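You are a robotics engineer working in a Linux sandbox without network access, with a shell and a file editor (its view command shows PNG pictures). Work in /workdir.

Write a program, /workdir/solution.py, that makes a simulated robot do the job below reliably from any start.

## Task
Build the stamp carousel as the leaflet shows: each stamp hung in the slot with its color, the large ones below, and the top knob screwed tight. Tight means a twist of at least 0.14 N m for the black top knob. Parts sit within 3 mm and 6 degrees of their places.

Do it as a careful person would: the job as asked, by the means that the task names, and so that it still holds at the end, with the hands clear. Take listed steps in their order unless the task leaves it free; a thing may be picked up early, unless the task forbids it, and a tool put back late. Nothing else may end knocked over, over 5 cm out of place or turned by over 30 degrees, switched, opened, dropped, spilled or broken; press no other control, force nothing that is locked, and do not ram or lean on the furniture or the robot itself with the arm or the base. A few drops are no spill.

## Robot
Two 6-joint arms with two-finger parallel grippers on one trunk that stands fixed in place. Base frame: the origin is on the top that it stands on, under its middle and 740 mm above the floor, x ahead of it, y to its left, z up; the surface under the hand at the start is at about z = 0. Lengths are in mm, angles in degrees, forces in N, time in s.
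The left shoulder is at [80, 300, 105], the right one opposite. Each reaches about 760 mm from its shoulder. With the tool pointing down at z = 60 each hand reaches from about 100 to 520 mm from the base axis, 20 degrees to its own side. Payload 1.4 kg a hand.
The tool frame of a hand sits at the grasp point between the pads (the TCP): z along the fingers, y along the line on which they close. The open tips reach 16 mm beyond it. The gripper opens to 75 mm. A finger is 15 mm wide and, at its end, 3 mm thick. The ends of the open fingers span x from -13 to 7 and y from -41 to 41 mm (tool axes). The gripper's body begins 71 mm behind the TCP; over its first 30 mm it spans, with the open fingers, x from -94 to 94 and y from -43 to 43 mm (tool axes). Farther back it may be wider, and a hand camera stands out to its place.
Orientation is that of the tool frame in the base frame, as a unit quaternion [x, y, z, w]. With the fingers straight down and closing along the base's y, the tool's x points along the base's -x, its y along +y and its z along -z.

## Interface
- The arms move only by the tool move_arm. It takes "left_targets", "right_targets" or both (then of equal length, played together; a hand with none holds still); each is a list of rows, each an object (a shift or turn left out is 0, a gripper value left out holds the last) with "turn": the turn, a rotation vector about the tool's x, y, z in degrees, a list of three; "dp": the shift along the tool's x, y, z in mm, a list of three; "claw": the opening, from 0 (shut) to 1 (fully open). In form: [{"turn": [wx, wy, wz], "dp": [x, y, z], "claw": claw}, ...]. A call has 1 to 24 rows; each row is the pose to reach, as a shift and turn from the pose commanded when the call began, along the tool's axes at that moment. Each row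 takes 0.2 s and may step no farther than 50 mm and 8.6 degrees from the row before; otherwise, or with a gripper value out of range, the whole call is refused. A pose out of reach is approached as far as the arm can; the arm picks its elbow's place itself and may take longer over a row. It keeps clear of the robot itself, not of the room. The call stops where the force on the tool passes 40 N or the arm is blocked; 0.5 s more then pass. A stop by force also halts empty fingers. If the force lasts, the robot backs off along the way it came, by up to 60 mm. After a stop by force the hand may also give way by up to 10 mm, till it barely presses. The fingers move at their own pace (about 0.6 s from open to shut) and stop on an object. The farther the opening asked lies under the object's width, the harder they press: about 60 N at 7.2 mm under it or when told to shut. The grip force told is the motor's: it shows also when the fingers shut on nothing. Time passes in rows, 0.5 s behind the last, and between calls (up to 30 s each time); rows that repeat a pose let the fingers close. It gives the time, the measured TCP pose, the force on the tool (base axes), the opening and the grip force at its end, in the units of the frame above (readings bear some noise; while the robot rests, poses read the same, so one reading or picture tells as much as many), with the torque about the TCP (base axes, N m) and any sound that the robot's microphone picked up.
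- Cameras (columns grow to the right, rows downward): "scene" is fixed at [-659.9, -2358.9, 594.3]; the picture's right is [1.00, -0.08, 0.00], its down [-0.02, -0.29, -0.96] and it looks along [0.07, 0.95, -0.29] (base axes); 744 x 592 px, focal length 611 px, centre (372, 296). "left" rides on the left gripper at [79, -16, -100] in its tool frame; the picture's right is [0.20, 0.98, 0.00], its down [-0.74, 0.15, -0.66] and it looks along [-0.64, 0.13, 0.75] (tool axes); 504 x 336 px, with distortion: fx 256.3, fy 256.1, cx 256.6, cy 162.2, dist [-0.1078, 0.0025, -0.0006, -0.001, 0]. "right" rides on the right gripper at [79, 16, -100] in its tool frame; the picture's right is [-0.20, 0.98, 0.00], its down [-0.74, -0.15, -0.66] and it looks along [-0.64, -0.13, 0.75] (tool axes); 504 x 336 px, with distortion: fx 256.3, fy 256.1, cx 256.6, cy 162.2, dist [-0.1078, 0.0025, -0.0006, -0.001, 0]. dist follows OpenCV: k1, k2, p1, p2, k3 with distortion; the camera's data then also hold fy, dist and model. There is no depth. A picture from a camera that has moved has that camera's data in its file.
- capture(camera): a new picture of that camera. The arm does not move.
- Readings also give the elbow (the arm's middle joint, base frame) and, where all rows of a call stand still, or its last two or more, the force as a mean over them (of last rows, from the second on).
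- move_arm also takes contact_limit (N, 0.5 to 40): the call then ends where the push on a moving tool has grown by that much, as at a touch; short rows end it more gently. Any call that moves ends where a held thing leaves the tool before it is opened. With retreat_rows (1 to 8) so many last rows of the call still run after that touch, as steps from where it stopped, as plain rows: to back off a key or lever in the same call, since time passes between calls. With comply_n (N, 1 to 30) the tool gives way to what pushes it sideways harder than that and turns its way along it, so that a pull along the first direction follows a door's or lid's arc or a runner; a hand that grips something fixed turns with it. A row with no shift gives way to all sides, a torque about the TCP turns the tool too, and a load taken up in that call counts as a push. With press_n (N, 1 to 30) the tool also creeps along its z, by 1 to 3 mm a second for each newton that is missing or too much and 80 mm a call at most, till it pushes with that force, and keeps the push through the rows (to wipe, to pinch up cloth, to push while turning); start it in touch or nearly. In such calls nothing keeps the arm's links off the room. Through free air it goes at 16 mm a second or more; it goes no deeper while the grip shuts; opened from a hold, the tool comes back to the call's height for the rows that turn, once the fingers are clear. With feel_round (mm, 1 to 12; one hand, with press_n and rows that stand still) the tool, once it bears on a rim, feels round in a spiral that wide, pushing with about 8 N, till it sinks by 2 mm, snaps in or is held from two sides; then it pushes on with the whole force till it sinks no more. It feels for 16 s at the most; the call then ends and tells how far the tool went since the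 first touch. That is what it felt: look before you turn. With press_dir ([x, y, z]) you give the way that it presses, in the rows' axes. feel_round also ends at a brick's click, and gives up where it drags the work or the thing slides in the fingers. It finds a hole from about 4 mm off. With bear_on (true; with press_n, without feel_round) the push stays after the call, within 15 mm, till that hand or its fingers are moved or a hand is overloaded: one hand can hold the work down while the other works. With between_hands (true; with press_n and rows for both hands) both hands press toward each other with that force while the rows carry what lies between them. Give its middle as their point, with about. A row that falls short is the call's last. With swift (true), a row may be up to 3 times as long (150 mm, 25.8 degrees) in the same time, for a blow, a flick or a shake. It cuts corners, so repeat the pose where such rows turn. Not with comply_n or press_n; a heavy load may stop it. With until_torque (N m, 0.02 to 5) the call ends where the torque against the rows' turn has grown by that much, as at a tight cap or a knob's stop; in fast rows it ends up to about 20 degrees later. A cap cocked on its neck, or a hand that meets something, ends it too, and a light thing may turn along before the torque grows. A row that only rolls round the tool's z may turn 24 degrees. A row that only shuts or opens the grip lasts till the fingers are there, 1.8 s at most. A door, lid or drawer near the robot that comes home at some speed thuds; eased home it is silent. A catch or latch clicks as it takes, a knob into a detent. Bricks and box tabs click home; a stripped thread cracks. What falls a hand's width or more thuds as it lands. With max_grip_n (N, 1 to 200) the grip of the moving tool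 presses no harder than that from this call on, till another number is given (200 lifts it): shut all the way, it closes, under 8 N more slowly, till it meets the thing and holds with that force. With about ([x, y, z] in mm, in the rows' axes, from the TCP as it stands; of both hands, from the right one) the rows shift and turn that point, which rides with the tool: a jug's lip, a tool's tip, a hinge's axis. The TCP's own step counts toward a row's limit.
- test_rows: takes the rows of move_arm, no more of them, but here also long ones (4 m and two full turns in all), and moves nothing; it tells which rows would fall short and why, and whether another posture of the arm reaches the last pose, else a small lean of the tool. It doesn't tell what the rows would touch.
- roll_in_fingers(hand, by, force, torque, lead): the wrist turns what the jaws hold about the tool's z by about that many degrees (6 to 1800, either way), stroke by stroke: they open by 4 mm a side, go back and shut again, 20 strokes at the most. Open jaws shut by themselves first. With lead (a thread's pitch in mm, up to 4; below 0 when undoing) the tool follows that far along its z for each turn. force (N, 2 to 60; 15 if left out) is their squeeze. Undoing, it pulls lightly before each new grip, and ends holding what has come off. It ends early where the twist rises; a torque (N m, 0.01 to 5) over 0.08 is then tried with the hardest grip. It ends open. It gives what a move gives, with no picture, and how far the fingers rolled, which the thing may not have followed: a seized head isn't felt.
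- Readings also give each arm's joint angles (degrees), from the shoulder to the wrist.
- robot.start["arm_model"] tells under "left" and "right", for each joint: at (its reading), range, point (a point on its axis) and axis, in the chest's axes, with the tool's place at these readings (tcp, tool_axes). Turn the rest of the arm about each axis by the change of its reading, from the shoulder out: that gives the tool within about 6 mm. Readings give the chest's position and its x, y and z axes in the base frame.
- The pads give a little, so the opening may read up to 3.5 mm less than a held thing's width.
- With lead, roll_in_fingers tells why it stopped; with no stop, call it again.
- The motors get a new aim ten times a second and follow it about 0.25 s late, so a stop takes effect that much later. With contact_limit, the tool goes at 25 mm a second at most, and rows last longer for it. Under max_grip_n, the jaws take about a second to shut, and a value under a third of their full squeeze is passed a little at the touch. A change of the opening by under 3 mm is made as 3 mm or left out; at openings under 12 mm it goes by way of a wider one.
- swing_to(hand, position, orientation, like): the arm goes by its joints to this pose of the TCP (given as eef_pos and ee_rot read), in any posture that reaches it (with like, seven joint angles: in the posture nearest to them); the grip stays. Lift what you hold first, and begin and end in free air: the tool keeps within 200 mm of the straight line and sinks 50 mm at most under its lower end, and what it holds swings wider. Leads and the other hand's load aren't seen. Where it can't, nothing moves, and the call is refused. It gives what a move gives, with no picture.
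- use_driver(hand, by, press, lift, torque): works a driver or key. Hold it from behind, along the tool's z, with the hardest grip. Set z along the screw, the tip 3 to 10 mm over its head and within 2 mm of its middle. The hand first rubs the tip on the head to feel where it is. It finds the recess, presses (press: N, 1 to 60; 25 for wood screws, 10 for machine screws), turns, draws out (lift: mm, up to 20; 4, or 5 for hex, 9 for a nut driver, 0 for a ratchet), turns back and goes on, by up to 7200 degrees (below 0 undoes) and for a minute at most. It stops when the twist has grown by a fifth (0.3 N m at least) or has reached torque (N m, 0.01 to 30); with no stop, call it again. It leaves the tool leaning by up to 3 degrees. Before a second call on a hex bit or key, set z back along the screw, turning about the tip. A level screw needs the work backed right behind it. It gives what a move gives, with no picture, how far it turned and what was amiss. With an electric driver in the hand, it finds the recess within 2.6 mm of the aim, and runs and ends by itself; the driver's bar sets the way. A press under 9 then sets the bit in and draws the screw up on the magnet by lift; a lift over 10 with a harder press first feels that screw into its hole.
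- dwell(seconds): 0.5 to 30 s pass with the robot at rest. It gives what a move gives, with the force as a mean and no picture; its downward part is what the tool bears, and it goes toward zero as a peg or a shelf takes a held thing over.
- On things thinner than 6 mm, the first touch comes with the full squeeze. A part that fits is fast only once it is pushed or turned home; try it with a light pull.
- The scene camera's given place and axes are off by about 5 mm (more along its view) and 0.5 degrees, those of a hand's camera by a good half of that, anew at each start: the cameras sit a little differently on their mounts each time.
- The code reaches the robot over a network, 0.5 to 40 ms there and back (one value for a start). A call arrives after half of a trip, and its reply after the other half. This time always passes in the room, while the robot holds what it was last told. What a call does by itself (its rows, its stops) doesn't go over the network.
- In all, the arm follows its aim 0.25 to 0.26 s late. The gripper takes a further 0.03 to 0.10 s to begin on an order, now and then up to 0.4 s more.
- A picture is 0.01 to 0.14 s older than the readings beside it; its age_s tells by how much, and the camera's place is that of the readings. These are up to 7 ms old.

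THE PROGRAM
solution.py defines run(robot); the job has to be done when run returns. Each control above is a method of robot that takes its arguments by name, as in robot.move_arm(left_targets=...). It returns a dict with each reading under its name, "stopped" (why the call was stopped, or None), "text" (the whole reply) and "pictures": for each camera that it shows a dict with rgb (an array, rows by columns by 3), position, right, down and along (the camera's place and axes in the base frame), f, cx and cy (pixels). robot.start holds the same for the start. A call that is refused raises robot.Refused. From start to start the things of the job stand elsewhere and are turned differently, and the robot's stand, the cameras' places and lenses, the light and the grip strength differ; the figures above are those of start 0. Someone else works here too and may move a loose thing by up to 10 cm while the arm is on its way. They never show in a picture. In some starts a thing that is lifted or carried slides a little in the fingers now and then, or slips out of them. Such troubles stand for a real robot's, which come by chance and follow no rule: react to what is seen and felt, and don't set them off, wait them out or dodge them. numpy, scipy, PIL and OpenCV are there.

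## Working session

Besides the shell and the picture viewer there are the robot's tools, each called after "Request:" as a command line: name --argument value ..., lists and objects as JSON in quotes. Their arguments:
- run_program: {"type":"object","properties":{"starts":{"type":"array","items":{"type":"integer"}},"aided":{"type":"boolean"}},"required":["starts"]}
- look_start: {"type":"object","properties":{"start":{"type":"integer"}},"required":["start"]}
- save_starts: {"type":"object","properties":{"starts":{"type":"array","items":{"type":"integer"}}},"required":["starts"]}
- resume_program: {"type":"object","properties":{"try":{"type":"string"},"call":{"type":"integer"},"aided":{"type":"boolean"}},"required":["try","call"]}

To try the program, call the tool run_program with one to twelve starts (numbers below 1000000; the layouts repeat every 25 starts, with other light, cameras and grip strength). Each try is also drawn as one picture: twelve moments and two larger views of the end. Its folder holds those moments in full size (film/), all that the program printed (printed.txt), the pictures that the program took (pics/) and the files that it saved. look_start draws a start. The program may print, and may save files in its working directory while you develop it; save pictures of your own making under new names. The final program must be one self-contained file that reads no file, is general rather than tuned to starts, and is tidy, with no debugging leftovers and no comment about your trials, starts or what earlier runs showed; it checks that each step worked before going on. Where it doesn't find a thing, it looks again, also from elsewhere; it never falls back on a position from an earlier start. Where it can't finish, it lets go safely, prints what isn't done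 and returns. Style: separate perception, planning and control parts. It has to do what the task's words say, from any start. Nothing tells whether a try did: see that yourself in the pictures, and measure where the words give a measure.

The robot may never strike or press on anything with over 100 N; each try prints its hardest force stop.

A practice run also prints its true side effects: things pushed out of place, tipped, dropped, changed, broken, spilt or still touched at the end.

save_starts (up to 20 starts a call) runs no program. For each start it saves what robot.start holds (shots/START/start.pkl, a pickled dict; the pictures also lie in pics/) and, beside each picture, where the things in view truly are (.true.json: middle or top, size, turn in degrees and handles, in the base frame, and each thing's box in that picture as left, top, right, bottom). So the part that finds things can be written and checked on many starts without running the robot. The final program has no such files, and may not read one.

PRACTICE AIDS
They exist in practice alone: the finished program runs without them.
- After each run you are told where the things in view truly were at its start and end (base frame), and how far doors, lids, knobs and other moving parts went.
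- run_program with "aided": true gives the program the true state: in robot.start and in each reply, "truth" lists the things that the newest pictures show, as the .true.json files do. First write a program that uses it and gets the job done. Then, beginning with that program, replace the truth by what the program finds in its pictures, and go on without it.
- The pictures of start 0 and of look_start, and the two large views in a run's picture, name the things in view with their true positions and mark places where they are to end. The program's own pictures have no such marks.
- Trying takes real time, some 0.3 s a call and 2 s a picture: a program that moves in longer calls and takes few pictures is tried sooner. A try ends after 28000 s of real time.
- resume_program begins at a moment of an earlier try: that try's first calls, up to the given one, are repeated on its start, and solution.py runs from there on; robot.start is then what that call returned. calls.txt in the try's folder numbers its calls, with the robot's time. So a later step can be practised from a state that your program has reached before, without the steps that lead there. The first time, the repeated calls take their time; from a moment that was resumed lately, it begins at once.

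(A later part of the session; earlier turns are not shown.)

```bash
cd /workdir && cat src/f_scene.py
```

```text
# ======================================================================================
# Perception: what is known of the parts, kept up to date with every picture
# ======================================================================================

class Part:
    """A part of the kit. label is the evidence that a stamp's label is on its -y side."""

    def __init__(self, kind, place):
        self.kind, self.shape, self.place = kind, SHAPES[kind], place
        self.color, self.dots, self.label = None, None, 0.0
        self.fitted, self.tight, self.lost, self.abandoned = kind == "foot", False, False, False
        self.inspected = self.reseated = 0

    def __str__(self):
        return self.kind.replace(" ", f" {self.color} ") if self.color else self.kind

    @property
    def pose(self):
        return self.place.pose

    @property
    def centre(self):
        return apply(self.pose, [self.shape.middle * UP])[0]

    @property
    def hulls(self):
        pose = self.pose
        return [apply(pose, points) for points in self.shape.bulk]

    @property
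    def resting(self):
        return isinstance(self.place, Place) and not self.lost

    def note_label(self, evidence):
        """Adds evidence, and turns the stamp's frame round if the label is on the other side."""
        self.label += evidence
        if self.label < 0:
            self.label, half_turn = -self.label, standing(0, 0, 0, 180)
            if isinstance(self.place, Place):
                self.place.rest = self.place.rest @ half_turn
            else:
                self.place.offset = self.place.offset @ half_turn


class Scene:
    """The parts that were found. Its pose is that of the post, on which the carousel is built."""

    TABLE = (-30, 620)

    def __init__(self):
        self.map, self.parts = Map(), []

    def all_of(self, kind):
        return [part for part in self.parts if part.kind == kind]

    def one(self, kind):
        return next(iter(self.all_of(kind)), None)

    def held_by(self, arm):
        return next((part for part in self.parts if getattr(part.place, "base", None) is arm), None)

    def missing(self):
        return [kind for kind, count in COUNTS.items() if len(self.all_of(kind)) < count]

    @property
    def pose(self):
        return standing(*self.one("foot").pose[:2, 3])

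    def wheel_for(self, stamp):
        return next(self.one(wheel) for wheel in CARRIES if CARRIES[wheel] == stamp.kind)

    def seat_of(self, stamp, out=0.0, up=0.0):
        """The pose of a stamp in the slot of its color."""
        wheel = self.wheel_for(stamp)
        return wheel.pose @ slot_pose(wheel.kind, wheel.dots.index(stamp.color) * 360 / len(wheel.dots), out, up)

    def settle(self, part):
        """Notes where a part that leaves the fingers will come to rest."""
        pose = part.pose
        on_post = inverse(self.pose) @ pose
        if part.kind in SEATS and np.linalg.norm(on_post[:2, 3]) < 8 and pose[2, 3] < POST_TOP + 3:
            height = np.clip(pose[2, 3], SEATS["knob"], KNOB_START) if part.kind == "knob" else SEATS[part.kind]
            part.place = Attached(self, standing(0, 0, height, yaw_of(on_post)))
        elif part.kind in STAMPS and self.wheel_for(part).fitted and gap(self.seat_of(part), pose)[0] < 20:
            part.place = Attached(self.wheel_for(part), inverse(self.wheel_for(part).pose) @ self.seat_of(part))
        else:
            part.place, part.lost = Place(pose), pose[2, 3] > 5

    def unblocked(self, view, pose, middle, ignore=()):
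        """The view without the parts that may hide one at this pose."""
        camera, hulls = view.pose, []
        reach = np.linalg.norm(pose[:2, 3] - camera[:2, 3])
        height = apply(pose, [middle * UP])[0, 2]
        for part in self.parts:
            if part not in ignore and not part.lost:
                nearer = np.linalg.norm(part.pose[:2, 3] - camera[:2, 3]) < reach - 5
                hulls += [hull for hull in part.hulls
                          if hull[:, 2].min() > height - 1.5 or (nearer and hull[:, 2].max() > pose[2, 3] + 6)]
        return view.without([apply(inverse(camera), hull) for hull in hulls])

    def view_of(self, view, part):
        return self.unblocked(view, part.pose, part.shape.middle, [part])

    @staticmethod
    def best_views(views, point, count):
        merits = np.array([sight_quality(view, view.pose[None], point[None], 12)[0, 0]
                           / np.linalg.norm(view.pose[:3, 3] - point) for view in views])
        return [views[index] for index in np.argsort(-merits)[:count] if merits[index] > 3e-4]

    def sight(self, view, part, slack=3.0):
        """Fits a resting part near its place in one picture, and keeps a good fit for the map."""
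        pose = inverse(view.pose) @ part.pose
        middle = apply(pose, [part.shape.middle * UP])[0]
        if not 30 < middle[2] < 700 or np.any(abs(view.project(middle) - view.centre) > 0.6 * view.size):
            return None
        view = self.view_of(view, part)
        wide = np.clip(slack * view.focal[0] / middle[2], 3, 10)
        fit = fit_shape(view, part.shape, pose, (slack, slack, 1.2, 0.6, 0.6, 5), (wide, 0.7 * wide, 3, 2, 1.5))
        if fit.samples < 25:
            return None
        if fit.support > 0.66:
            self.map.sightings.append(Sighting(view, fit, part.place))
            if part.kind in STAMPS:
                part.note_label(label_evidence(view, part.kind, view.pose @ fit.pose))
        return fit

    def find_wheels(self, views):
        """Wheels show their whole pose in one picture, so the arms are first calibrated on them."""
        grid = table_grid(self.TABLE, (-750, 1100), 5)
        for view, kind in itertools.product(views, WHEELS):
            fit = find_wheel(view, kind, grid)
            if fit and all(wheel.resting and wheel.dots is None for wheel in self.all_of(kind)):
                if not self.one(kind):
                    self.parts.append(Part(kind, Place(view.pose @ fit.pose)))
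                wheel = self.one(kind)
                turn = yaw_of(wheel.pose) - yaw_of(view.pose @ fit.pose)
                pose = fit.pose @ standing(0, 0, 0, turn - wrap(turn, 360 / WHEELS[kind][1]))
                fit = fit_shape(view, wheel.shape, pose, (15, 15, 25, 4, 4, 6), (2, 1.5))
                self.map.sightings.append(Sighting(view, fit, wheel.place))
        self.map.adjust((300, 100, 30, 10, 3, 3))

    def is_taken(self, point, ignore=None, room=6.0):
        return any(np.linalg.norm(point[:2] - part.pose[:2, 3]) < part.shape.radius + room
                   for part in self.parts if part.resting and part is not ignore)

    def candidates(self, views, kind, grid, count, ignore=None):
        """Scores and poses of the likeliest places of such a part that no other part explains."""
        middle = SHAPES[kind].middle
        spots = blob_spots(views, grid, middle, 75 if kind == "foot" else 20)
        found = []
        for spot in itertools.islice((spot for spot in spots if not self.is_taken(spot, ignore)), count):
            best = [self.unblocked(view, standing(*spot), middle, [ignore])
                    for view in self.best_views(views, spot + middle * UP, 3)]
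            if best:
                found.append((*trial(best, kind, spot), kind))
        return found

    def discover(self, views, kinds, stretch, least):
        """Adds the missing parts of these kinds that can be found on this stretch of the table.
        Returns the other places at which one may be, the likeliest first."""
        views = [view for view in views if self.map.knows(view.model)]
        grid = table_grid(self.TABLE, stretch, 3)
        count = 8 + sum(COUNTS[kind] - len(self.all_of(kind)) for kind in kinds)
        found = [one for kind in kinds if kind in self.missing() for one in self.candidates(views, kind, grid, count)]
        found, new = sorted(found, key=lambda one: -one[0]), []
        for score, pose, kind in found:
            if score > least and kind in self.missing() and not self.is_taken(pose[:3, 3]):
                new.append(Part(kind, Place(pose)))
                self.parts.append(new[-1])
        for view, part in itertools.product(views, new):
            self.sight(view, part, 4)
        self.map.adjust((10, 3))
        return [pose[:3, 3] for score, pose, kind in found if kind in self.missing() and not self.is_taken(pose[:3, 3])]

    def read_colors(self, views):
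        for kind in STAMPS:
            colors = [median_color([handle_color(self.view_of(view, stamp), kind, stamp.pose)
                                    for view in self.best_views(views, stamp.centre, 5)]) for stamp in self.all_of(kind)]
            for stamp, name in zip(self.all_of(kind), name_colors(colors, PALETTES[kind])):
                stamp.color = name
        for kind in WHEELS:
            wheel = self.one(kind)
            colors = np.array([dot_colors(self.view_of(view, wheel), kind, wheel.pose)
                               for view in self.best_views(views, wheel.centre, 7)])
            wheel.dots = name_colors([median_color(dot) for dot in np.swapaxes(colors, 0, 1)], PALETTES[kind])

    def review(self, view, skip=None):
        """Checks the resting parts against a new picture, and follows those that were moved."""
        fits = {part: self.sight(view, part) for part in self.parts if part.resting and part is not skip}
        self.map.adjust()
        for part, fit in fits.items():
            if fit and fit.support < 0.42 and fit.samples > 40:
                self.refind([view], part, 125, 0.7)

    @staticmethod
    def by_dots(view, wheel, pose):
        """The wheel's pose, turned by whole slots so that the dots' colors are in their places."""
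        slots = len(wheel.dots)
        distances = color_distances(dot_colors(view, wheel.kind, pose), wheel.dots)
        shift = np.argmin([np.trace(np.roll(distances, -shift, 0)) + 0.3 * (shift > 0) for shift in range(slots)])
        return pose @ standing(0, 0, 0, shift * 360 / slots)

    def refind(self, views, part, reach, least):
        """Looks for a part up to reach from where it was; tells whether it was found."""
        x, y = part.pose[:2, 3]
        if part.kind in WHEELS:
            grid = table_grid((x - reach - 110, x + reach + 110), (y - reach - 110, y + reach + 110), 5)
            fits = [(view, find_wheel(view, part.kind, grid)) for view in views]
            found = [(fit.support, self.by_dots(view, part, view.pose @ fit.pose)) for view, fit in fits if fit]
        else:
            grid = table_grid((x - reach, x + reach), (y - reach, y + reach), 3)
            found = [one[:2] for one in self.candidates(views, part.kind, grid, int(reach / 20), part)]
        for score, pose in sorted(found, key=lambda one: -one[0]):
            if part.color:
                color = median_color([handle_color(view, part.kind, pose) for view in views])
                score *= color_distances([color], [part.color])[0, 0] < 0.3
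                turn = wrap(yaw_of(pose) - yaw_of(part.pose))
                pose = pose @ standing(0, 0, 0, 180 * (abs(turn) > 90))
            if score > least:
                part.place, part.lost, part.label = Place(pose), False, 0.0
                for view in views:
                    self.sight(view, part)
                self.map.adjust()
                return True
        return False

    def measure(self, view, part):
        """The pose of a resting part as this picture shows it, if it is near its place."""
        fit = self.sight(view, part, 4)
        if fit and fit.support > 0.55:
            pose = view.pose @ fit.pose
            return min((pose, pose @ standing(0, 0, 0, 180)), key=lambda pose: gap(pose, part.pose)[1])
        return None

    def measure_held(self, view, part):
        """Corrects how the part sits in the fingers; tells whether the picture shows it there."""
        hold, mount = part.place.offset, view.model.mount
        starts = [from_twist(np.array([0, 0, 0, 0, pitch, 0.0])) @ shifted(hold, [0, 0, slide])
                  for pitch, slide in ((0, 0), (8, 0), (-8, 0), (0, 5), (16, 2), (-16, 2))]
        best = None
        for start in starts:
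            fit = fit_shape(view, part.shape, inverse(mount) @ start, (2, 2, 2, 3, 3, 4), (9, 6, 4, 3, 2, 1.5))
            if best is None or fit.support > best.support + 0.04:
                best = fit
            if best.support > 0.8:
                break
        if best.support < 0.45:
            return False
        part.place.offset = mount @ best.pose
        if part.kind in STAMPS:
            part.note_label(label_evidence(view, part.kind, view.pose @ best.pose))
        return True

    def measure_wheel(self, view, wheel):
        """Corrects the pose of a wheel on the post; tells whether the picture shows it there."""
        view, back = self.view_of(view, wheel), inverse(view.pose)
        level = self.pose @ standing(0, 0, SEATS[wheel.kind], yaw_of(wheel.pose))
        best = None
        for turn in (0, 7, -7, 14, -14, 21, -21, 28):
            fit = fit_shape(view, wheel.shape, back @ level @ standing(0, 0, 0, turn), (2.5, 2.5, 0.8, 2, 2, 6),
                            (8, 5, 3, 2, 1.5))
            if best is None or fit.support > best.support:
                best = fit
            if best.support > 0.72:
                break
        if best.support < 0.55 or best.samples < 50:
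            return False
        wheel.place.offset = inverse(self.pose) @ self.by_dots(view, wheel, view.pose @ best.pose)
        return True

    def measure_hung(self, view, stamp):
        """How far a stamp hangs from its seat, as a share of what is good enough, if the picture shows it."""
        wheel, seat = self.wheel_for(stamp), self.seat_of(stamp)
        view = self.unblocked(view, seat, stamp.shape.middle, [stamp, wheel])
        fit = fit_shape(view, hung_shape(wheel.kind), inverse(view.pose) @ seat, (1, 3, 0.4, 1, 1, 6), (8, 5, 3, 2, 1.5))
        if fit.support < 0.5:
            return None
        stamp.place = Attached(wheel, inverse(wheel.pose) @ view.pose @ fit.pose)
        miss = to_twist(inverse(seat) @ stamp.pose)
        return max(-miss[1] / 1.8, abs(miss[5]) / 4, 0.01)

    def measure_threaded(self, view, part):
        """Corrects the pose of a part on the post; tells whether the picture shows it at its place."""
        fit = fit_shape(self.view_of(view, part), part.shape, inverse(view.pose) @ part.pose, (1, 1, 4, 1, 1, 3),
                        (8, 5, 3, 2, 1.5))
        x, y, z = (inverse(self.pose) @ view.pose @ fit.pose)[:3, 3]
        seated = fit.support > 0.5 and -3 < z - SEATS[part.kind] < (10.5 if part.kind == "knob" else 3)
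        if seated:
            part.place.offset = standing(x, y, z)
        return seated
```

```bash
cd /workdir && cat src/g_space.py src/k_control.py
```

```text
# ======================================================================================
# Planning: free space, routes and places to look from
# ======================================================================================

def column(points):
    """The upright cylinder (x, y, radius, bottom, top) around the points."""
    centre = (points.min(0) + points.max(0)) / 2
    return np.r_[centre[:2], np.linalg.norm(points[:, :2] - centre[:2], axis=1).max(),
                 points[:, 2].min(), points[:, 2].max()]


def balls(points, radius):
    return np.concatenate([points, np.broadcast_to(radius, points.shape[:-1])[..., None]], -1)


def hand_balls(hand, opening):
    """The fingers, gripper and camera as balls (x, y, z, radius) in the tool's frame."""
    pieces = [balls(box(np.linspace(-83, -3, 6), np.linspace(-40, 40, 6), [-73]), 12),
              balls(box((-69, -44, -19), (-26, 0, 26), [-102]), 27),
              balls(np.array([[22, 0, -116], [42, -5, -116], [62, -10, -116]]) * [1, SIDES[hand], 1], 14),
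              balls(np.array([[87, -17 * SIDES[hand], -110]]), 27)]
    for z in (14.5, 9, 2, -7, -18, -31, -45, -54):
        back, radius = np.interp(z, FINGER[:, 0], FINGER[:, 1]), np.interp(z, FINGER[:, 0], FINGER[:, 2]) / 2
        x = np.linspace(back + radius, FINGER_EDGE - radius, int((FINGER_EDGE - back) / (6 + radius)) + 1)
        pieces.append(balls(box(x, np.array([-1, 1]) * (opening / 2 + radius), [z]), radius))
    return np.concatenate(pieces)


def arm_balls(points):
    """Balls along the arm from the middle of the upper arm to the wrist."""
    shares = np.array([[3, 3, 0, 0], [1.5, 4.5, 0, 0], [0, 6, 0, 0], [0, 5, 1, 0], [0, 4, 2, 0], [0, 3, 3, 0],
                       [0, 2, 4, 0], [0, 1, 5, 0], [0, 0, 6, 0], [0, 0, 3, 3], [0, 0, 0, 6]]) / 6
    return balls(shares @ points, 46)


def own_room(joints, spheres):
    """The room between the hand and its own arm's base and upper arm."""
    points, tools = links(joints)
    centres = apply(tools, spheres[:, :3])
    room = []
    for start, end, radius in ((np.zeros(3), SHOULDER * UP, 56), (points[:, None, 0], points[:, None, 1], 19)):
        share = np.clip(np.sum((centres - start) * (end - start), -1) / np.sum((end - start) ** 2, -1), 0, 1)
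        room.append(np.linalg.norm(centres - start - share[..., None] * (end - start), axis=-1) - spheres[:, 3] - radius)
    return np.min(room, (0, 2))


@dataclass
class Bench:
    """The bounds of the work: its sides, the leaflets that lean back from a line in front and end
    on the left, and the edge beyond which other work lies flat on the table to the right."""
    sides: tuple
    front: float = 540.0
    leaflets_end: float = np.inf
    other_work: float = -np.inf

    def room(self, x, y, z):
        ahead = np.maximum(0.88 * (self.front + 0.5 * z - x), y - self.leaflets_end)
        beside = np.minimum(y - self.sides[0], self.sides[1] - y)
        return np.minimum(np.minimum(ahead, beside), np.maximum(y - self.other_work, z - 32))


class Space:
    """What an arm has to keep clear of: upright columns, the bench's bounds and a floor."""

    FAR, TIP_GRACE = 30.0, 11.0

    def __init__(self, model, columns, bench, floor=0.0):
        self.model, self.bench, self.floor = model, bench, floor
        self.columns = np.array(columns, np.float32)

    def around(self, spheres):
        """The clearance, up to FAR, of each set of balls in a stack."""
        x, y, z, radius = np.moveaxis(spheres.astype(np.float32), -1, 0)
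        free = np.minimum((self.bench.room(x, y, z) - radius).min(-1), self.FAR)
        low = np.stack([(axis - radius).min(-1) for axis in (x, y, z)], -1)[:, None] - self.FAR
        high = np.stack([(axis + radius).max(-1) for axis in (x, y, z)], -1)[:, None] + self.FAR
        cx, cy, size, bottom, top = self.columns.T
        close = np.all((low < np.c_[cx + size, cy + size, top]) & (high > np.c_[cx - size, cy - size, bottom]), -1)
        for index in np.flatnonzero(close.any(0)):
            near = close[:, index]
            beside = np.hypot(x[near] - cx[index], y[near] - cy[index]) - size[index]
            beyond = np.maximum(bottom[index] - z[near], z[near] - top[index])
            distance = np.hypot(np.maximum(beside, 0), np.maximum(beyond, 0))
            distance += np.minimum(np.maximum(beside, beyond), 0) - radius[near]
            free[near] = np.minimum(free[near], distance.min(-1))
        return free

    def rooms(self, joints, opening, load=None):
        """For each setting of the joints: the room around the arm and the points that it carries,
        and their height. The fingertips count as higher than they are, as they have to reach down."""
        free, height = np.full((2, len(joints)), -99.0)
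        local = hand_balls(self.model.hand, opening)
        valid = np.flatnonzero(joint_room(joints) > 0.5)
        for some in np.split(valid, np.arange(500, len(valid), 500)) if len(valid) else ():
            points, tools = self.model.links(joints[some])
            hand = balls(apply(tools, local[:, :3]), local[:, 3])
            height[some] = np.min(hand[..., 2] - local[:, 3] + self.TIP_GRACE * (local[:, 2] > -10), -1)
            free[some] = np.min([self.around(hand), self.around(arm_balls(points)), own_room(joints[some], local)], 0)
            if load is not None:
                carried = apply(tools, load)
                height[some] = np.minimum(height[some], carried[..., 2].min(-1))
                free[some] = np.minimum(free[some], self.around(balls(carried, 0)))
        return free, height

    def clearance(self, joints, opening):
        free, height = self.rooms(joints, opening)
        return np.minimum(free, height - self.floor)

    def costs(self, tools, opening):
        """For each sequence of tool poses: how awkward it is, and infinity where it is not possible."""
        joints = self.model.joints(tools)
        room = joint_ease(joints).min(-1)
        free = np.zeros(room.shape)
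        free[room > 3] = self.clearance(joints[room > 3].reshape(-1, 6), opening).reshape(-1, tools.shape[-3]).min(1)
        costs = 2 * np.clip(1 - room / 15, 0, 1) ** 2 + 4 * np.clip(1 - free / 14, 0, 1) ** 2
        costs += np.sum((abs(joints[..., 4:]).max(-2) / [80, 160]) ** 2, -1)
        return np.where(free > 3, costs, np.inf)


def joint_ease(joints):
    """The joints' room to their limits, where a stretched elbow counts as a limit too."""
    return np.minimum(joint_room(joints), np.nan_to_num(0.6 * (joints[..., 2] - FOREARM_BEND - 5), nan=-90))


def joint_line(start, goal):
    return np.linspace(start, goal, int(abs(goal - start) @ JOINT_LEVERS / 22) + 2)


def find_route(space, start, goal, opening, load=None, margin=22.0):
    """A clear path of the joints, or None. Trees grow from both ends, mostly upward, until they meet."""
    tightest, lowest = space.rooms(np.array([start, goal]), opening, load)
    places = links(np.array([start, goal]))[1][:, :3, 3]

    def farthest(a, b):
        """How far the line from a to b is clear. Near the ends, room and height need only grow."""
        line = joint_line(a, b)[1:]
        away = np.linalg.norm(links(line)[1][:, None, :3, 3] - places, axis=2)
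        free, height = space.rooms(line, opening, load)
        clear = ((free >= np.minimum(margin, (tightest - 1.5 + 0.15 * away).min(1)))
                 & (height >= np.minimum(space.floor + margin, (lowest - 3 + 0.2 * away).min(1))))
        return b if clear.all() else line[clear.argmin() - 2] if clear.argmin() > 1 else None

    def grow(branches, target):
        branch = min(branches, key=lambda branch: np.linalg.norm((branch[-1] - target) * JOINT_LEVERS))
        tip = farthest(branch[-1], target)
        if tip is not None:
            branches.append(branch + [tip])
        return tip

    def shortened(stops):
        stops = [a + (b - a) * share for a, b in zip(stops, stops[1:]) for share in (0, 0.33, 0.67)] + [goal]
        path, at = [start], 0
        while at < len(stops) - 1:
            at = next((to for to in range(len(stops) - 1, at, -1) if farthest(stops[at], stops[to]) is stops[to]), at + 1)
            path.extend(joint_line(path[-1], stops[at])[1:])
        return np.array(path[1:])

    chance, trees = np.random.default_rng(0), ([[start]], [[goal]])
    if farthest(start, goal) is goal:
        return joint_line(start, goal)[1:]
    for attempt in range(200):
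        side = attempt % 2
        target = trees[side][chance.integers(len(trees[side]))][-1] + chance.uniform(8, 40) * chance.normal(
            [0, -0.7, -0.2, -0.3, 0, 0], [0.6, 0.6, 0.7, 0.6, 0.3, 0.4])
        tip = grow(trees[side], np.clip(target, JOINT_LOW + 4, JOINT_HIGH - 4))
        if tip is not None and grow(trees[1 - side], tip) is tip:
            return shortened(trees[0][-1] + trees[1][-1][-2::-1])
    return None


def high_lookouts():
    """Settings of the joints that hold the hand above the tallest thing of the kit."""
    raised = solve_joints(np.array([tool_pose((reach, 0, 265), 0, tilt)
                                    for reach, tilt in ((230, 29), (310, 29), (390, 33), (470, 47))]))
    turns = [(swivel, 0, 0, 0, sway, roll) for swivel in range(-90, 91, 15) for sway in (-25, 0, 25)
             for roll in (-110, -60, 0, 60, 110)]
    return (raised[:, None] + np.array(turns)).reshape(-1, 6)


def choose_lookouts(space, view, points, need, most):
    """Lookouts that together show each point as often as is needed, and the need that is left."""
    settings = high_lookouts()
    settings = settings[space.clearance(settings, SHUT) > 22]
    quality = sight_quality(view, space.model.camera(settings), points)
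    chosen = []
    while len(chosen) < most and len(settings):
        gains = np.minimum(quality, need).sum(1)
        best = gains.argmax()
        if gains[best] < 0.015 * len(points):
            break
        chosen.append(settings[best])
        need = np.maximum(need - quality[best], 0)
        quality[abs(settings - settings[best]).max(1) < 28] = 0
    return sorted(chosen, key=lambda joints: (joints[5], joints[0])), need


# ======================================================================================
# Control: moving a soft arm precisely
# ======================================================================================

class Stopped(Trouble):
    """The robot ended a move before its last row."""


class Friction:
    """How far each joint trails its command, learned from the moves made."""

    USUAL = np.array([[0.42, 0.0, 0.0], [0.38, 0.15, -0.1], [0.45, 0.13, -0.25],
                      [0.95, 0.38, -0.05], [0.9, 0.8, 0.0], [0.7, 0.0, 0.0]])
    FIRMNESS = np.diag([2.0, 40.0, 3.0])
    SOFTNESS = np.array([0.72, 0.72, 0.72, 5.7, 5.7, 5.7])

    def __init__(self):
        self.normal = np.tile(self.FIRMNESS, (6, 1, 1))
        self.moment = self.USUAL @ self.FIRMNESS
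        self.terms = self.USUAL.copy()
        self.payload = 0.0

    def band(self, joints):
        """The middle and half the width of the range of commands at which a joint stays put."""
        sag = self.SOFTNESS * gravity_load(joints, 0, self.payload)
        return self.terms[:, 2] - sag, self.terms[:, 0] + self.terms[:, 1] * abs(gravity_load(joints))

    def learn(self, joints, short, sense):
        """Takes in by how much the joints that moved in this sense fell short."""
        causes = np.stack([sense, sense * abs(gravity_load(joints)), np.ones(6)], 1)
        causes *= ((sense != 0) & (abs(short) < 0.7))[:, None]
        self.normal += causes[:, :, None] * causes[:, None]
        self.moment += causes * (np.sum(causes * self.terms, 1) + short)[:, None]
        self.terms = np.linalg.solve(self.normal, self.moment[..., None])[..., 0]


def paced(path, speed, ease):
    """Rows along a path of joints, about speed mm each; with ease they die down at the end."""
    steps = np.maximum(np.linalg.norm(np.diff(links(path)[1][:, :3, 3], axis=0), axis=1),
                       5 * abs(np.diff(path, axis=0)).max(1))
    length = np.r_[0, np.cumsum(steps + 1e-6)]
    places, step = [0.0], 0.0
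    while places[-1] < length[-1]:
        left = length[-1] - places[-1]
        step = min(speed, step + 14, 0.42 * left + 0.25 if ease else 0.6 * left + 5)
        places.append(places[-1] + step)
    return np.stack([np.interp(places[1:], length, joint) for joint in path.T], 1)


class Arm:
    """One arm: its readings, its model and the moves that it can make."""

    ROWS, ROW_SHIFT, ROW_TURN = 24, 48.0, 8.3

    def __init__(self, robot, hand, model):
        self.robot, self.hand, self.model = robot, hand, model
        self.friction = Friction()
        self.claw, self.sense = 1.0, np.zeros(6)
        self._read(robot.start)
        self.command = self.joints.copy()

    def _read(self, reply):
        """Takes the joints from all that tells about them: their own readings and the tool's pose."""
        angles, side = reply[f"{self.hand}_joint angles"], -SIDES[self.hand]
        joints = np.array([side * angles[0], angles[1], angles[3], angles[4], side * (angles[5] - 90),
                           side * angles[6]])
        told = frame(Rotation.from_quat(reply[f"{self.hand}_ee_rot"]).as_matrix(), reply[f"{self.hand}_eef_pos"])
        misses = to_twist(inverse(arm_base(self.hand) @ links(joints + 0.01 * np.eye(7, 6, -1))[1]) @ told)
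        slope = (misses[0] - misses[1:]).T / 0.01
        self.joints = joints + np.linalg.solve(slope.T @ slope + 2.5 * np.eye(6), slope.T @ misses[0])
        self.opening = reply[f"{self.hand}_width"]
        self.torque = reply[f"{self.hand}_wrist_torque"][2]

    @property
    def pose(self):
        return self.model.tool(self.joints, self.sense)

    @property
    def strain(self):
        """Each joint's push as a share of its friction: beyond 1, something holds it back."""
        middle, half = self.friction.band(self.joints)
        return (self.command - self.joints - middle) / half

    def synchronize(self):
        """Makes the robot's commanded pose a known one, where the arm is."""
        self.command = np.clip(self.joints + self.friction.band(self.joints)[0], JOINT_LOW + 1, JOINT_HIGH - 1)
        pose = arm_base(self.hand) @ links(self.command)[1]
        try:
            self._read(self.robot.swing_to(hand=self.hand, position=pose[:3, 3].tolist(),
                                           orientation=Rotation.from_matrix(pose[:3, :3]).as_quat().tolist()))
        except self.robot.Refused:
            self.command = self.joints.copy()

    def _rows(self, commands):
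        steps = to_twist(inverse(links(self.command)[1]) @ links(commands)[1])
        return {f"{self.hand}_targets": [{"dp": step[:3].tolist(), "turn": step[3:].tolist(), "claw": self.claw}
                                         for step in steps]}

    def send(self, commands, **options):
        """Plays these joint commands, a row for each, and more where a step is too long for one."""
        rows = [self.command]
        for command in np.clip(commands, JOINT_LOW + 0.3, JOINT_HIGH - 0.3):
            shift, turn = gap(*links([rows[-1], command])[1])
            count = int(1.05 * max(shift / self.ROW_SHIFT, turn / self.ROW_TURN)) + 1
            rows.extend(np.linspace(rows[-1], command, count + 1)[1:])
        for end in range(len(rows), 1, -self.ROWS)[::-1]:
            batch = rows[max(end - self.ROWS, 1):end]
            reply = self.robot.move_arm(**self._rows(batch), **options)
            self._read(reply)
            self.command = batch[-1]
            hindrance = reply["stopped"] or next((reply[key] for key in reply if "out of reach" in key), None)
            if hindrance:
                self.synchronize()
                raise Stopped(hindrance)

    def _leading(self, rows):
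        """Commands that are ahead of these joints by their friction, and the way each pushes at the end."""
        pushes = [np.clip(self.strain, -1, 1)]
        for move in np.diff(rows, axis=0, prepend=[self.joints]):
            pushes.append(np.clip(pushes[-1] + move / 0.2, -1, 1))
            self.sense = np.clip(self.sense + move / 0.2, -1, 1)
        middle, half = self.friction.band(rows)
        return rows + middle + half * pushes[1:], pushes[-1]

    def push_through(self, rows, **options):
        """Plays these joints, a row for each, and keeps pushing at the end."""
        self.send(self._leading(rows)[0], **options)

    def relax(self):
        self.send([self.joints + self.friction.band(self.joints)[0]])

    def follow(self, path, speed=38.0, end="rest"):
        """Leads the joints along the path.

        It ends at "rest", eased in with the joints relaxed, the same after a "touch" that may
        have held it back, still pushing ("push"), or just "roughly".
        """
        eased = end in ("rest", "touch")
        rows = paced(np.vstack([self.joints, path]), speed, eased)
        slid = abs(rows[-1] - np.vstack([self.joints, rows])[-9:][0]) > 0.7
        commands, push = self._leading(rows)
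        if eased:
            commands = np.vstack([commands, commands[-1] - np.outer([0, 0.5, 1], self.friction.band(rows[-1])[1] * push)])
        self.send(commands)
        if end == "rest":
            self.friction.learn(self.joints, rows[-1] - self.joints, np.rint(push) * slid)

    def joints_along(self, poses):
        """The readings at which the tool is at these poses, when it comes there along them."""
        moves = np.diff(self.model.joints(poses), axis=0, prepend=[self.model.joints(self.pose)])
        path = self.model.joints(poses, np.clip(self.sense + np.cumsum(moves, 0) / 0.2, -1, 1))
        if joint_room(path).min() < 0:
            raise Trouble("out of reach")
        return path

    def slide(self, *poses, speed=10.0, end="rest"):
        """Moves the tool through the poses on straight lines."""
        lines = [between(a, b, np.linspace(0, 1, int(sum(gap(a, b)) / 8) + 2)[1:])
                 for a, b in zip((self.pose,) + poses, poses)]
        self.follow(self.joints_along(np.concatenate(lines)), speed, end)

    def grip(self, opening, force=200):
        self.claw = float(np.clip(opening / FULL_OPENING, 0, 1))
        self.send([self.command], max_grip_n=force)
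```

```bash
cd /workdir && cat src/h_plan.py
```

```text
# ======================================================================================
# Planning: which hand takes which part, how, and where it takes it
# ======================================================================================

class Trouble(Exception):
    """A step did not work; the caller may try again."""


@dataclass
class Grip:
    """How a kind of part is held. The point pad of the tool meets its axis at that height, or higher
    if the fingertips would come under floor. Then its width, the squeeze (N) and its weight (kg)."""
    pad: tuple
    height: float
    floor: float
    width: float
    force: float
    weight: float

    @property
    def opening(self):
        return self.width + 21

    @property
    def narrow_opening(self):
        return self.width + 13

    @property
    def grasps(self):
        """The tool in the part's frame, for each of the headings and tilts."""
        tools = tool_pose(np.zeros(3), HEADINGS[:, None], TILTS) @ frame(position=np.negative(self.pad))
        lowest = apply(tools, finger_hulls(0)[0])[..., 2].min(-1)
        return shifted(tools, np.maximum(self.height, self.floor + 1.5 - lowest)[..., None] * UP)


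GRIPS = {"large stamp": Grip((1, 0, 9), 55, 44.6, 21.6, 20, 0.015),
         "small stamp": Grip((1, 0, 9), 49, 38.6, 17.6, 20, 0.01),
         "long sleeve": Grip((0, 0, 6), 54, 0, 20.5, 25, 0.015),
         "short sleeve": Grip((0, 0, 6), 32, 0, 20.5, 25, 0.01),
         "large wheel": Grip((0, 0, 7), 22, PLATE_TOP, 22, 40, 0.07),
         "small wheel": Grip((0, 0, 7), 22, PLATE_TOP, 22, 40, 0.05),
         "collar": Grip((3, 0, 13), 5, 0, 25.2, 25, 0.037),
         "knob": Grip((0, 0, 1), 21, 0, 28.3, 40, 0.02)}
HEADINGS = np.arange(0, 360, 10.0)
TILTS = np.array([-45, -30, -15, 0, 12, 25, 33, 40, 46, 52, 60.0])
HANGING_TILTS = np.where((TILTS >= 0) & (TILTS < 50), ((TILTS - 25) / 22) ** 2, np.inf)
# Straight ways up from the table: their slant, their rise and their cost.
WAYS = ((0, 74, 0), (-0.6, 74, 0.6), (0.6, 74, 0.6), (-1.3, 74, 1.3), (0.6, 32, 2), (-0.6, 32, 2), (1.8, 24, 2.5))
ROUTE_FLOOR, POST_HOVER, SLOT_HOVER, SLOT_MOUTH, TURN_STEP = 64.0, POST_TOP + 14, (56, 40), 37.0, 15
CAROUSEL_RADIUS = 96.0
FINISHED = [turned("", (88, 40), (88, 107)).points, turned("", (71, 120), (71, 182)).points]


def lifted(tools, slant, rise):
    """The tools risen, and moved along the gap between their jaws by slant for each mm of that."""
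    along = unit(np.cross(tools[..., :3, 1], UP))
    return shifted(tools, np.asarray(rise)[..., None] * (UP + slant * along))


def neck_play(wheel):
    """How far a stamp is raised in its slot for the plate to be in the middle of its neck."""
    return (STAMPS[CARRIES[wheel]][3] - 21 - PLATE_TOP) / 2


def parked(hand):
    return np.array([20.0 * SIDES[hand], -38, 100, 80, 0, 0])


@dataclass
class Step:
    """One thing to do with a part: to "take" it, to bring it to the "table", the "post" or its "slot",
    or to "turn" the wheel by it. pose is where it is or is to go, way one of WAYS."""
    cost: float
    action: str = ""
    hand: str = ""
    part: Part = None
    grasp: np.ndarray = None
    pose: np.ndarray = None
    way: int = 0
    angle: float = 0.0


def cheapest(steps):
    return min(steps, key=lambda step: step.cost, default=Step(np.inf))


def least(costs):
    return np.unravel_index(np.argmin(costs), costs.shape)


@dataclass
class Hold:
    """The ways in which a hand can take a part; or how it holds it, turned to each heading."""
    hand: str
    part: Part
    grasps: np.ndarray
    costs: np.ndarray
    ways: np.ndarray = None

    def step(self, later, action, **where):
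        """The first step of the best way, given what each grasp will cost later on."""
        index = least(self.costs + later)
        cost = (self.costs + later)[index]
        if self.ways is None:
            return Step(cost, action, self.hand, self.part, self.grasps[0, 0], **where)
        return Step(cost, "take", self.hand, self.part, self.grasps[index], self.part.pose, self.ways[index])


class Planner:
    """Chooses steps by their costs, which grow as a pose gets cramped or awkward."""

    SWITCH, TURN, RELAY = 0.4, 1.5, 4.5

    def __init__(self, scene, arms):
        self.scene, self.arms = scene, arms
        self.first_spread = [arm.pose[1, 3] for arm in arms.values()]
        self.shunned, self.last = [], (None, None)

    @property
    def hands(self):
        return [hand for hand, arm in self.arms.items() if self.scene.map.knows(arm.model)]

    @property
    def bench(self):
        if not self.scene.one("foot"):
            spread = self.first_spread + [part.pose[1, 3] for part in self.scene.parts]
            return Bench((min(spread) - 140, max(spread) + 140))
        x, y = self.scene.pose[:2, 3]
        return Bench((y - 900, y + 635), x + 210, y + 265, y - 378)

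    def space(self, hand, ignore=(), more=(), floor=0.0, other_joints=None):
        """The room of a hand among the parts, the robot's own pieces and more hulls."""
        other = next(arm for arm in self.arms.values() if arm.hand != hand)
        points, tool = other.model.links(parked(other.hand) if other_joints is None else other_joints)
        body = np.vstack([arm_balls(points), balls(apply(tool, [[-44, 0, -90], [-10, 0, -20], [87, 0, -110]]), 60)])
        columns = [(x, y, radius, z - radius, z + radius) for x, y, z, radius in body]
        columns += [(*arm.model.base[:2, 3], 42, 0, 140) for arm in self.arms.values()] + [(-50, 0, 60, 0, 1500)]
        hulls = [hull for part in self.scene.parts if part not in ignore and not part.lost for hull in part.hulls]
        return Space(self.arms[hand].model, columns + [column(hull) for hull in [*hulls, *more]], self.bench, floor)

    def shun(self):
        """Makes the pose that a hand last went to costly, so that the next try is a different one."""
        self.shunned.append(self.last)

    def penalties(self, hand, tools):
        added = np.zeros(tools.shape[:-2])
        for pose in (pose for which, pose in self.shunned if which == hand):
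            near = np.linalg.norm(tools[..., :2, 3] - pose[:2, 3], axis=-1) < 70
            added += 1.5 * near * (np.sum(tools[..., :3, :3] * pose[:3, :3], (-1, -2)) > 1 + 2 * np.cos(22 * RAD))
        return added

    def table_costs(self, hand, part, pose, grasps, built=False):
        """The cost of each grasp for taking a part at this pose or leaving it there, and the number
        of its way up. With built, the carousel counts as finished."""
        space = self.space(hand, [part], [apply(self.scene.pose, hull) for hull in FINISHED] * built)
        opening, tools = GRIPS[part.kind].opening, pose @ grasps
        below = space.costs(tools[..., None, :, :], opening)
        load = apply(pose, part.shape.sparse_points)
        room = min(8, space.around(balls(load[None], 0))[0] - 1)
        costs, ways = np.full(below.shape, np.inf), np.zeros(below.shape, int)
        for number, (slant, rise, extra) in enumerate(WAYS):
            open_ = costs > below + extra + 0.3
            start = tools[open_][:, None]
            poses = lifted(start, slant, rise * np.array([0.3, 0.65, 1]))
            cost = np.maximum(below[open_], space.costs(poses, opening)) + extra
            carried = load + (poses - start)[..., None, :3, 3]
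            cost[space.around(balls(carried.reshape(len(cost), 3 * len(load), 3), 0)) < room] = np.inf
            ways[open_] = np.where(cost < costs[open_], number, ways[open_])
            costs[open_] = np.minimum(cost, costs[open_])
        return costs + self.penalties(hand, tools), ways

    def post_costs(self, hand, part, grasps):
        """The cost of each grasp for putting a part on the post, and the height at which to let go."""
        seat = SEATS[part.kind]
        heights = np.linspace(POST_HOVER, seat, int((POST_HOVER - seat) / 14) + 2)
        tools = (self.scene.pose @ standing(0, 0, heights))[:, None, None] @ grasps
        costs = np.maximum.accumulate(self.space(hand, [part]).costs(tools[..., None, :, :], GRIPS[part.kind].opening))
        costs += np.where((heights < POST_TOP - 40) | (heights == seat), (heights - seat) / 9, np.inf)[:, None, None]
        lowest, costs = heights[costs.argmin(0)], costs.min(0) + self.penalties(hand, tools[0])
        if part.kind == "knob":
            costs = np.max([np.roll(costs, shift, 0) for shift in range(7)], 0)
        return costs, lowest

    def slot_costs(self, hand, wheel, angle, grasps):
        """The cost of each grasp for hanging a stamp in the slot that points to this heading,
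        and whether the stamp itself has room to come in there."""
        kind, slots = wheel.kind, len(wheel.dots)
        shape, turned = SHAPES[CARRIES[kind]], self.scene.pose @ standing(0, 0, SEATS[kind], angle)
        hulls = [apply(turned @ slot_pose(kind, slot * 360 / slots), hull)
                 for slot in (-2, -1, 1, 2) for hull in shape.bulk[::3]]
        hulls += [apply(turned, wheel.shape.bulk[0]), apply(turned, wheel.shape.bulk[1] - 13 * UP)]
        own = [part for part in self.scene.all_of(CARRIES[kind]) if not part.resting]
        space = self.space(hand, [wheel, *own], hulls)
        way = turned @ slot_pose(kind, 0, *np.transpose([SLOT_HOVER, (SLOT_MOUTH, neck_play(kind)), (0, 0), (0, 28)]))
        tools = way @ grasps[..., None, :, :]
        costs = space.costs(tools, GRIPS[CARRIES[kind]].narrow_opening) + self.penalties(hand, tools[..., 2, :, :])
        return costs, space.around(balls(apply(way[:2], shape.sparse_points), 0)).min() > 4

    def holds(self, parts):
        """The one way in which a part is held now, or else the ways to take any of these."""
        for hand, arm in self.arms.items():
            part = self.scene.held_by(arm)
            if part:
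                grasps = standing(0, 0, 0, HEADINGS[:, None]) @ inverse(part.place.offset)
                return [Hold(hand, part, grasps, np.where(HEADINGS == 0, 0, np.inf)[:, None])]
        holds = []
        for hand, part in itertools.product(self.hands, parts):
            grasps = GRIPS[part.kind].grasps
            costs, ways = self.table_costs(hand, part, part.pose, grasps)
            holds.append(Hold(hand, part, grasps, costs + self.SWITCH * (hand != self.last[0]), ways))
        return [hold for hold in holds if hold.costs.min() < np.inf]

    def free_spots(self, part, hands):
        """Places on the table, well apart, where these hands could leave and take the part."""
        post = self.scene.pose[:2, 3]
        spots = table_grid((140, 470), (post[1] - 370, post[1] + 540), 15).reshape(-1, 3)
        others = [(other.pose[:2, 3], other.shape.radius) for other in self.scene.parts
                  if other is not part and other.resting] + [(post, CAROUSEL_RADIUS + 25)]
        others += [(arm.model.base[:2, 3], 90) for arm in self.arms.values()]
        room = np.min([np.linalg.norm(spots[:, :2] - centre, axis=1) - radius for centre, radius in others], 0)
        room = np.minimum(room, self.bench.room(*spots.T)) - part.shape.radius
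        merit = np.where(room > 12, np.minimum(room, 55), -np.inf)
        for hand in hands:
            merit -= 0.2 * np.maximum(abs(np.linalg.norm(spots - self.arms[hand].model.base[:3, 3], axis=1) - 330), 70)
        chosen = []
        while len(chosen) < 7 and merit.max() > -np.inf:
            chosen.append(spots[merit.argmax()])
            merit[np.linalg.norm(spots - chosen[-1], axis=1) < 60] = -np.inf
        return chosen

    def relay(self, hold, later):
        """The best way by a place on the table; later has, for each hand, the cost of each grasp from there."""
        part, grasps, steps = hold.part, GRIPS[hold.part.kind].grasps, []
        for taker in (hand for hand in later if later[hand].min() < np.inf):
            for spot in self.free_spots(part, {hold.hand, taker}):
                leaving, ways = self.table_costs(hold.hand, part, standing(*spot), hold.grasps)
                taking = self.table_costs(taker, part, standing(*spot), grasps, built=True)[0]
                for shift, yaw in enumerate(HEADINGS):
                    onward = (np.roll(taking, -shift, 0) + later[taker]).min() + self.RELAY
                    steps.append(hold.step(np.roll(leaving, -shift, 0) + onward, "table",
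                                           pose=standing(*spot, yaw), way=ways[shift, 0]))
        return cheapest(steps)

    def in_the_way(self, part):
        """Whether the carousel would touch a part, or make it too hard to take."""
        distance = np.linalg.norm(part.pose[:2, 3] - self.scene.pose[:2, 3]) - part.shape.radius
        return distance < CAROUSEL_RADIUS or (distance < 2 * CAROUSEL_RADIUS and all(
            self.table_costs(hand, part, part.pose, GRIPS[part.kind].grasps, built=True)[0].min() > 2.5
            for hand in self.hands))

    def clear_away(self, parts):
        """The next step toward standing one of the parts where it is out of the carousel's way."""
        nearest = min(self.hands, key=lambda hand: gap(self.arms[hand].model.base, self.scene.pose)[0])
        later = {hand: HANGING_TILTS + 2.0 * (hand != nearest) for hand in self.hands}
        return cheapest(self.relay(hold, later) for hold in self.holds(parts))

    def thread(self, parts):
        """The next step toward putting the one part in this list on the post."""
        part, holds, steps = parts[0], self.holds(parts), []
        for hold in holds:
            costs, heights = self.post_costs(hold.hand, part, hold.grasps)
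            best = least(costs)
            steps.append(hold.step(costs.min(0), "post", pose=standing(0, 0, heights[best], HEADINGS[best[0]])))
        if cheapest(steps).cost > self.RELAY + 1:
            later = {hand: self.post_costs(hand, part, GRIPS[part.kind].grasps)[0].min(0) for hand in self.hands}
            steps += [self.relay(hold, later) for hold in holds]
        return cheapest(steps)

    def hang(self, stamps):
        """The next step toward hanging one of these stamps: with the wheel as it stands, after
        turning the wheel, or after standing the stamp elsewhere."""
        wheel, holds = self.scene.wheel_for(stamps[0]), self.holds(stamps)
        usual, count = GRIPS[stamps[0].kind].grasps, 360 // TURN_STEP

        @functools.cache
        def table(hand, notch):
            costs, room = self.slot_costs(hand, wheel, yaw_of(wheel.pose) + notch * TURN_STEP, usual)
            return costs + HANGING_TILTS, 0 if room else np.inf

        def hanging(hand, stamp, shift):
            return sum(table(hand, (self.notch(wheel, stamp) + shift) % count))

        if holds and holds[0].ways is None:
            hold = holds[0]
            angle = yaw_of(wheel.pose) + self.notch(wheel, hold.part) * TURN_STEP
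            costs, room = self.slot_costs(hold.hand, wheel, angle, hold.grasps)
            steps = [hold.step(costs, "slot")] if room and 0 < 185 - lean_of(hold.grasps[0, 0]) < 60 else []
        else:
            steps = [hold.step(hanging(hold.hand, hold.part, 0), "slot") for hold in holds]
        if cheapest(steps).cost < self.TURN + 1.5:
            return cheapest(steps)
        turns = self.turns(wheel, lambda hand, notch: table(hand, notch % count)[0])
        for hold, (shift, turn) in itertools.product(holds, turns.items()):
            if shift and hold.ways is not None:
                steps.append(replace(turn, cost=turn.cost + (hold.costs + hanging(hold.hand, hold.part, shift)).min()))
        if cheapest(steps).cost > self.RELAY + 2:
            for hold in holds:
                steps.append(self.relay(hold, {hand: np.min([turn.cost + hanging(hand, hold.part, shift)
                                                             for shift, turn in turns.items()], 0)
                                               for hand in self.hands}))
                if steps[-1].cost < self.RELAY + 4:
                    break
        return cheapest(steps)

    @staticmethod
    def notch(wheel, stamp):
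        """The angle of a stamp's slot on the wheel, in steps of turning."""
        return wheel.dots.index(stamp.color) * 360 // len(wheel.dots) // TURN_STEP

    def turns(self, wheel, table):
        """For each number of notches that the wheel can be turned by its stamps: the first step, at the whole cost."""
        count, grasps = 360 // TURN_STEP, GRIPS[CARRIES[wheel.kind]].grasps
        hung = [stamp for stamp in self.scene.all_of(CARRIES[wheel.kind]) if stamp.fitted]
        best, queue = {0: Step(0.0)}, [0]
        while queue:
            shift = queue.pop(0)
            for hand, stamp, sense in itertools.product(self.hands, hung, (-1, 1)):
                start = self.notch(wheel, stamp) + shift
                costs = table(hand, start)
                for notches in range(sense, 9 * sense, sense):
                    costs = np.maximum(costs, table(hand, start + notches))
                    cost, end = best[shift].cost + self.TURN + 0.5 * costs.min(), (shift + notches) % count
                    if cost < best.get(end, Step(np.inf)).cost - 0.01:
                        best[end] = replace(best[shift], cost=cost) if shift else Step(
                            cost, "turn", hand, stamp, grasps[least(costs)], angle=notches * TURN_STEP)
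                        queue.append(end)
        return best

    def reseat(self, stamp):
        """The best way to take hold of a stamp where it hangs."""
        wheel = self.scene.wheel_for(stamp)
        angle, grasps = yaw_of(wheel.pose) + self.notch(wheel, stamp) * TURN_STEP, GRIPS[stamp.kind].grasps
        tables = {hand: self.slot_costs(hand, wheel, angle, grasps)[0] + HANGING_TILTS for hand in self.hands}
        return cheapest(Step(costs.min(), "turn", hand, stamp, grasps[least(costs)]) for hand, costs in tables.items())

    def stroke(self, knob):
        """The best way to turn the knob: the grasp in the post's frame at which a stroke starts, and its angle."""
        grasps, steps = GRIPS["knob"].grasps, []
        for hand in self.hands:
            tools = self.scene.pose @ standing(0, 0, [SEATS["knob"], POST_HOVER + 12])[None, None] @ grasps[:, :, None]
            costs = self.space(hand, [knob]).costs(tools, GRIPS["knob"].narrow_opening)
            costs += self.penalties(hand, tools[:, :, 0]) + ((TILTS - 36) / 15) ** 2
            for width in range(4, 12):
                worst = np.max([np.roll(costs, shift, 0) for shift in range(width + 1)], 0)
                steps.append(Step(worst.min() - 0.3 * width, "turn", hand, knob, grasps[least(worst)], angle=-10 * width))
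        return cheapest(steps)

    def close_look(self, point, facing=None):
        """A hand and the pose of its tool for a close look at the point, if possible along the direction facing."""
        best = (np.inf, None, None)
        tools = tool_pose(point, HEADINGS[::2, None, None], np.array([0, 15, 30, 45])[:, None])
        tools = (tools @ standing(0, 0, -np.array([100.0, 150, 210]))).reshape(-1, 4, 4)
        for hand in self.hands:
            model = self.arms[hand].model
            joints, rays = model.joints(tools), unit((tools @ model.mount)[:, :3, 3] - point)
            free = self.space(hand, floor=ROUTE_FLOOR).clearance(joints, SHUT)
            costs = np.where((free > 18) & (joint_ease(joints) > 6), self.penalties(hand, tools), np.inf)
            costs += abs(np.linalg.norm(tools[:, :3, 3] - point, axis=1) - 150) / 100 + self.SWITCH * (hand != self.last[0])
            costs += 3 * (abs(rays[:, 2] - 0.8) if facing is None else abs(abs(rays @ facing) - 0.8))
            costs += np.nan_to_num(abs(joints[:, 4:]) / 160).sum(1)
            best = min(best, (costs.min(), hand, tools[costs.argmin()]), key=lambda option: option[0])
        if best[0] == np.inf:
            raise Trouble("no hand can look there")
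        return best[1:]

    def route(self, arm, goal):
        """A clear path of the joints for an arm with what it holds, or None."""
        other = next(other for other in self.arms.values() if other is not arm)
        part = self.scene.held_by(arm)
        floor = ROUTE_FLOOR if self.scene.one("foot") else POST_TOP + 7
        space = self.space(arm.hand, [part], floor=floor, other_joints=other.joints)
        load = apply(part.place.offset, part.shape.sparse_points) if part else None
        routes = (find_route(space, arm.joints, goal, arm.opening, load, margin) for margin in (22, 12))
        return next((route for route in routes if route is not None), None)
```

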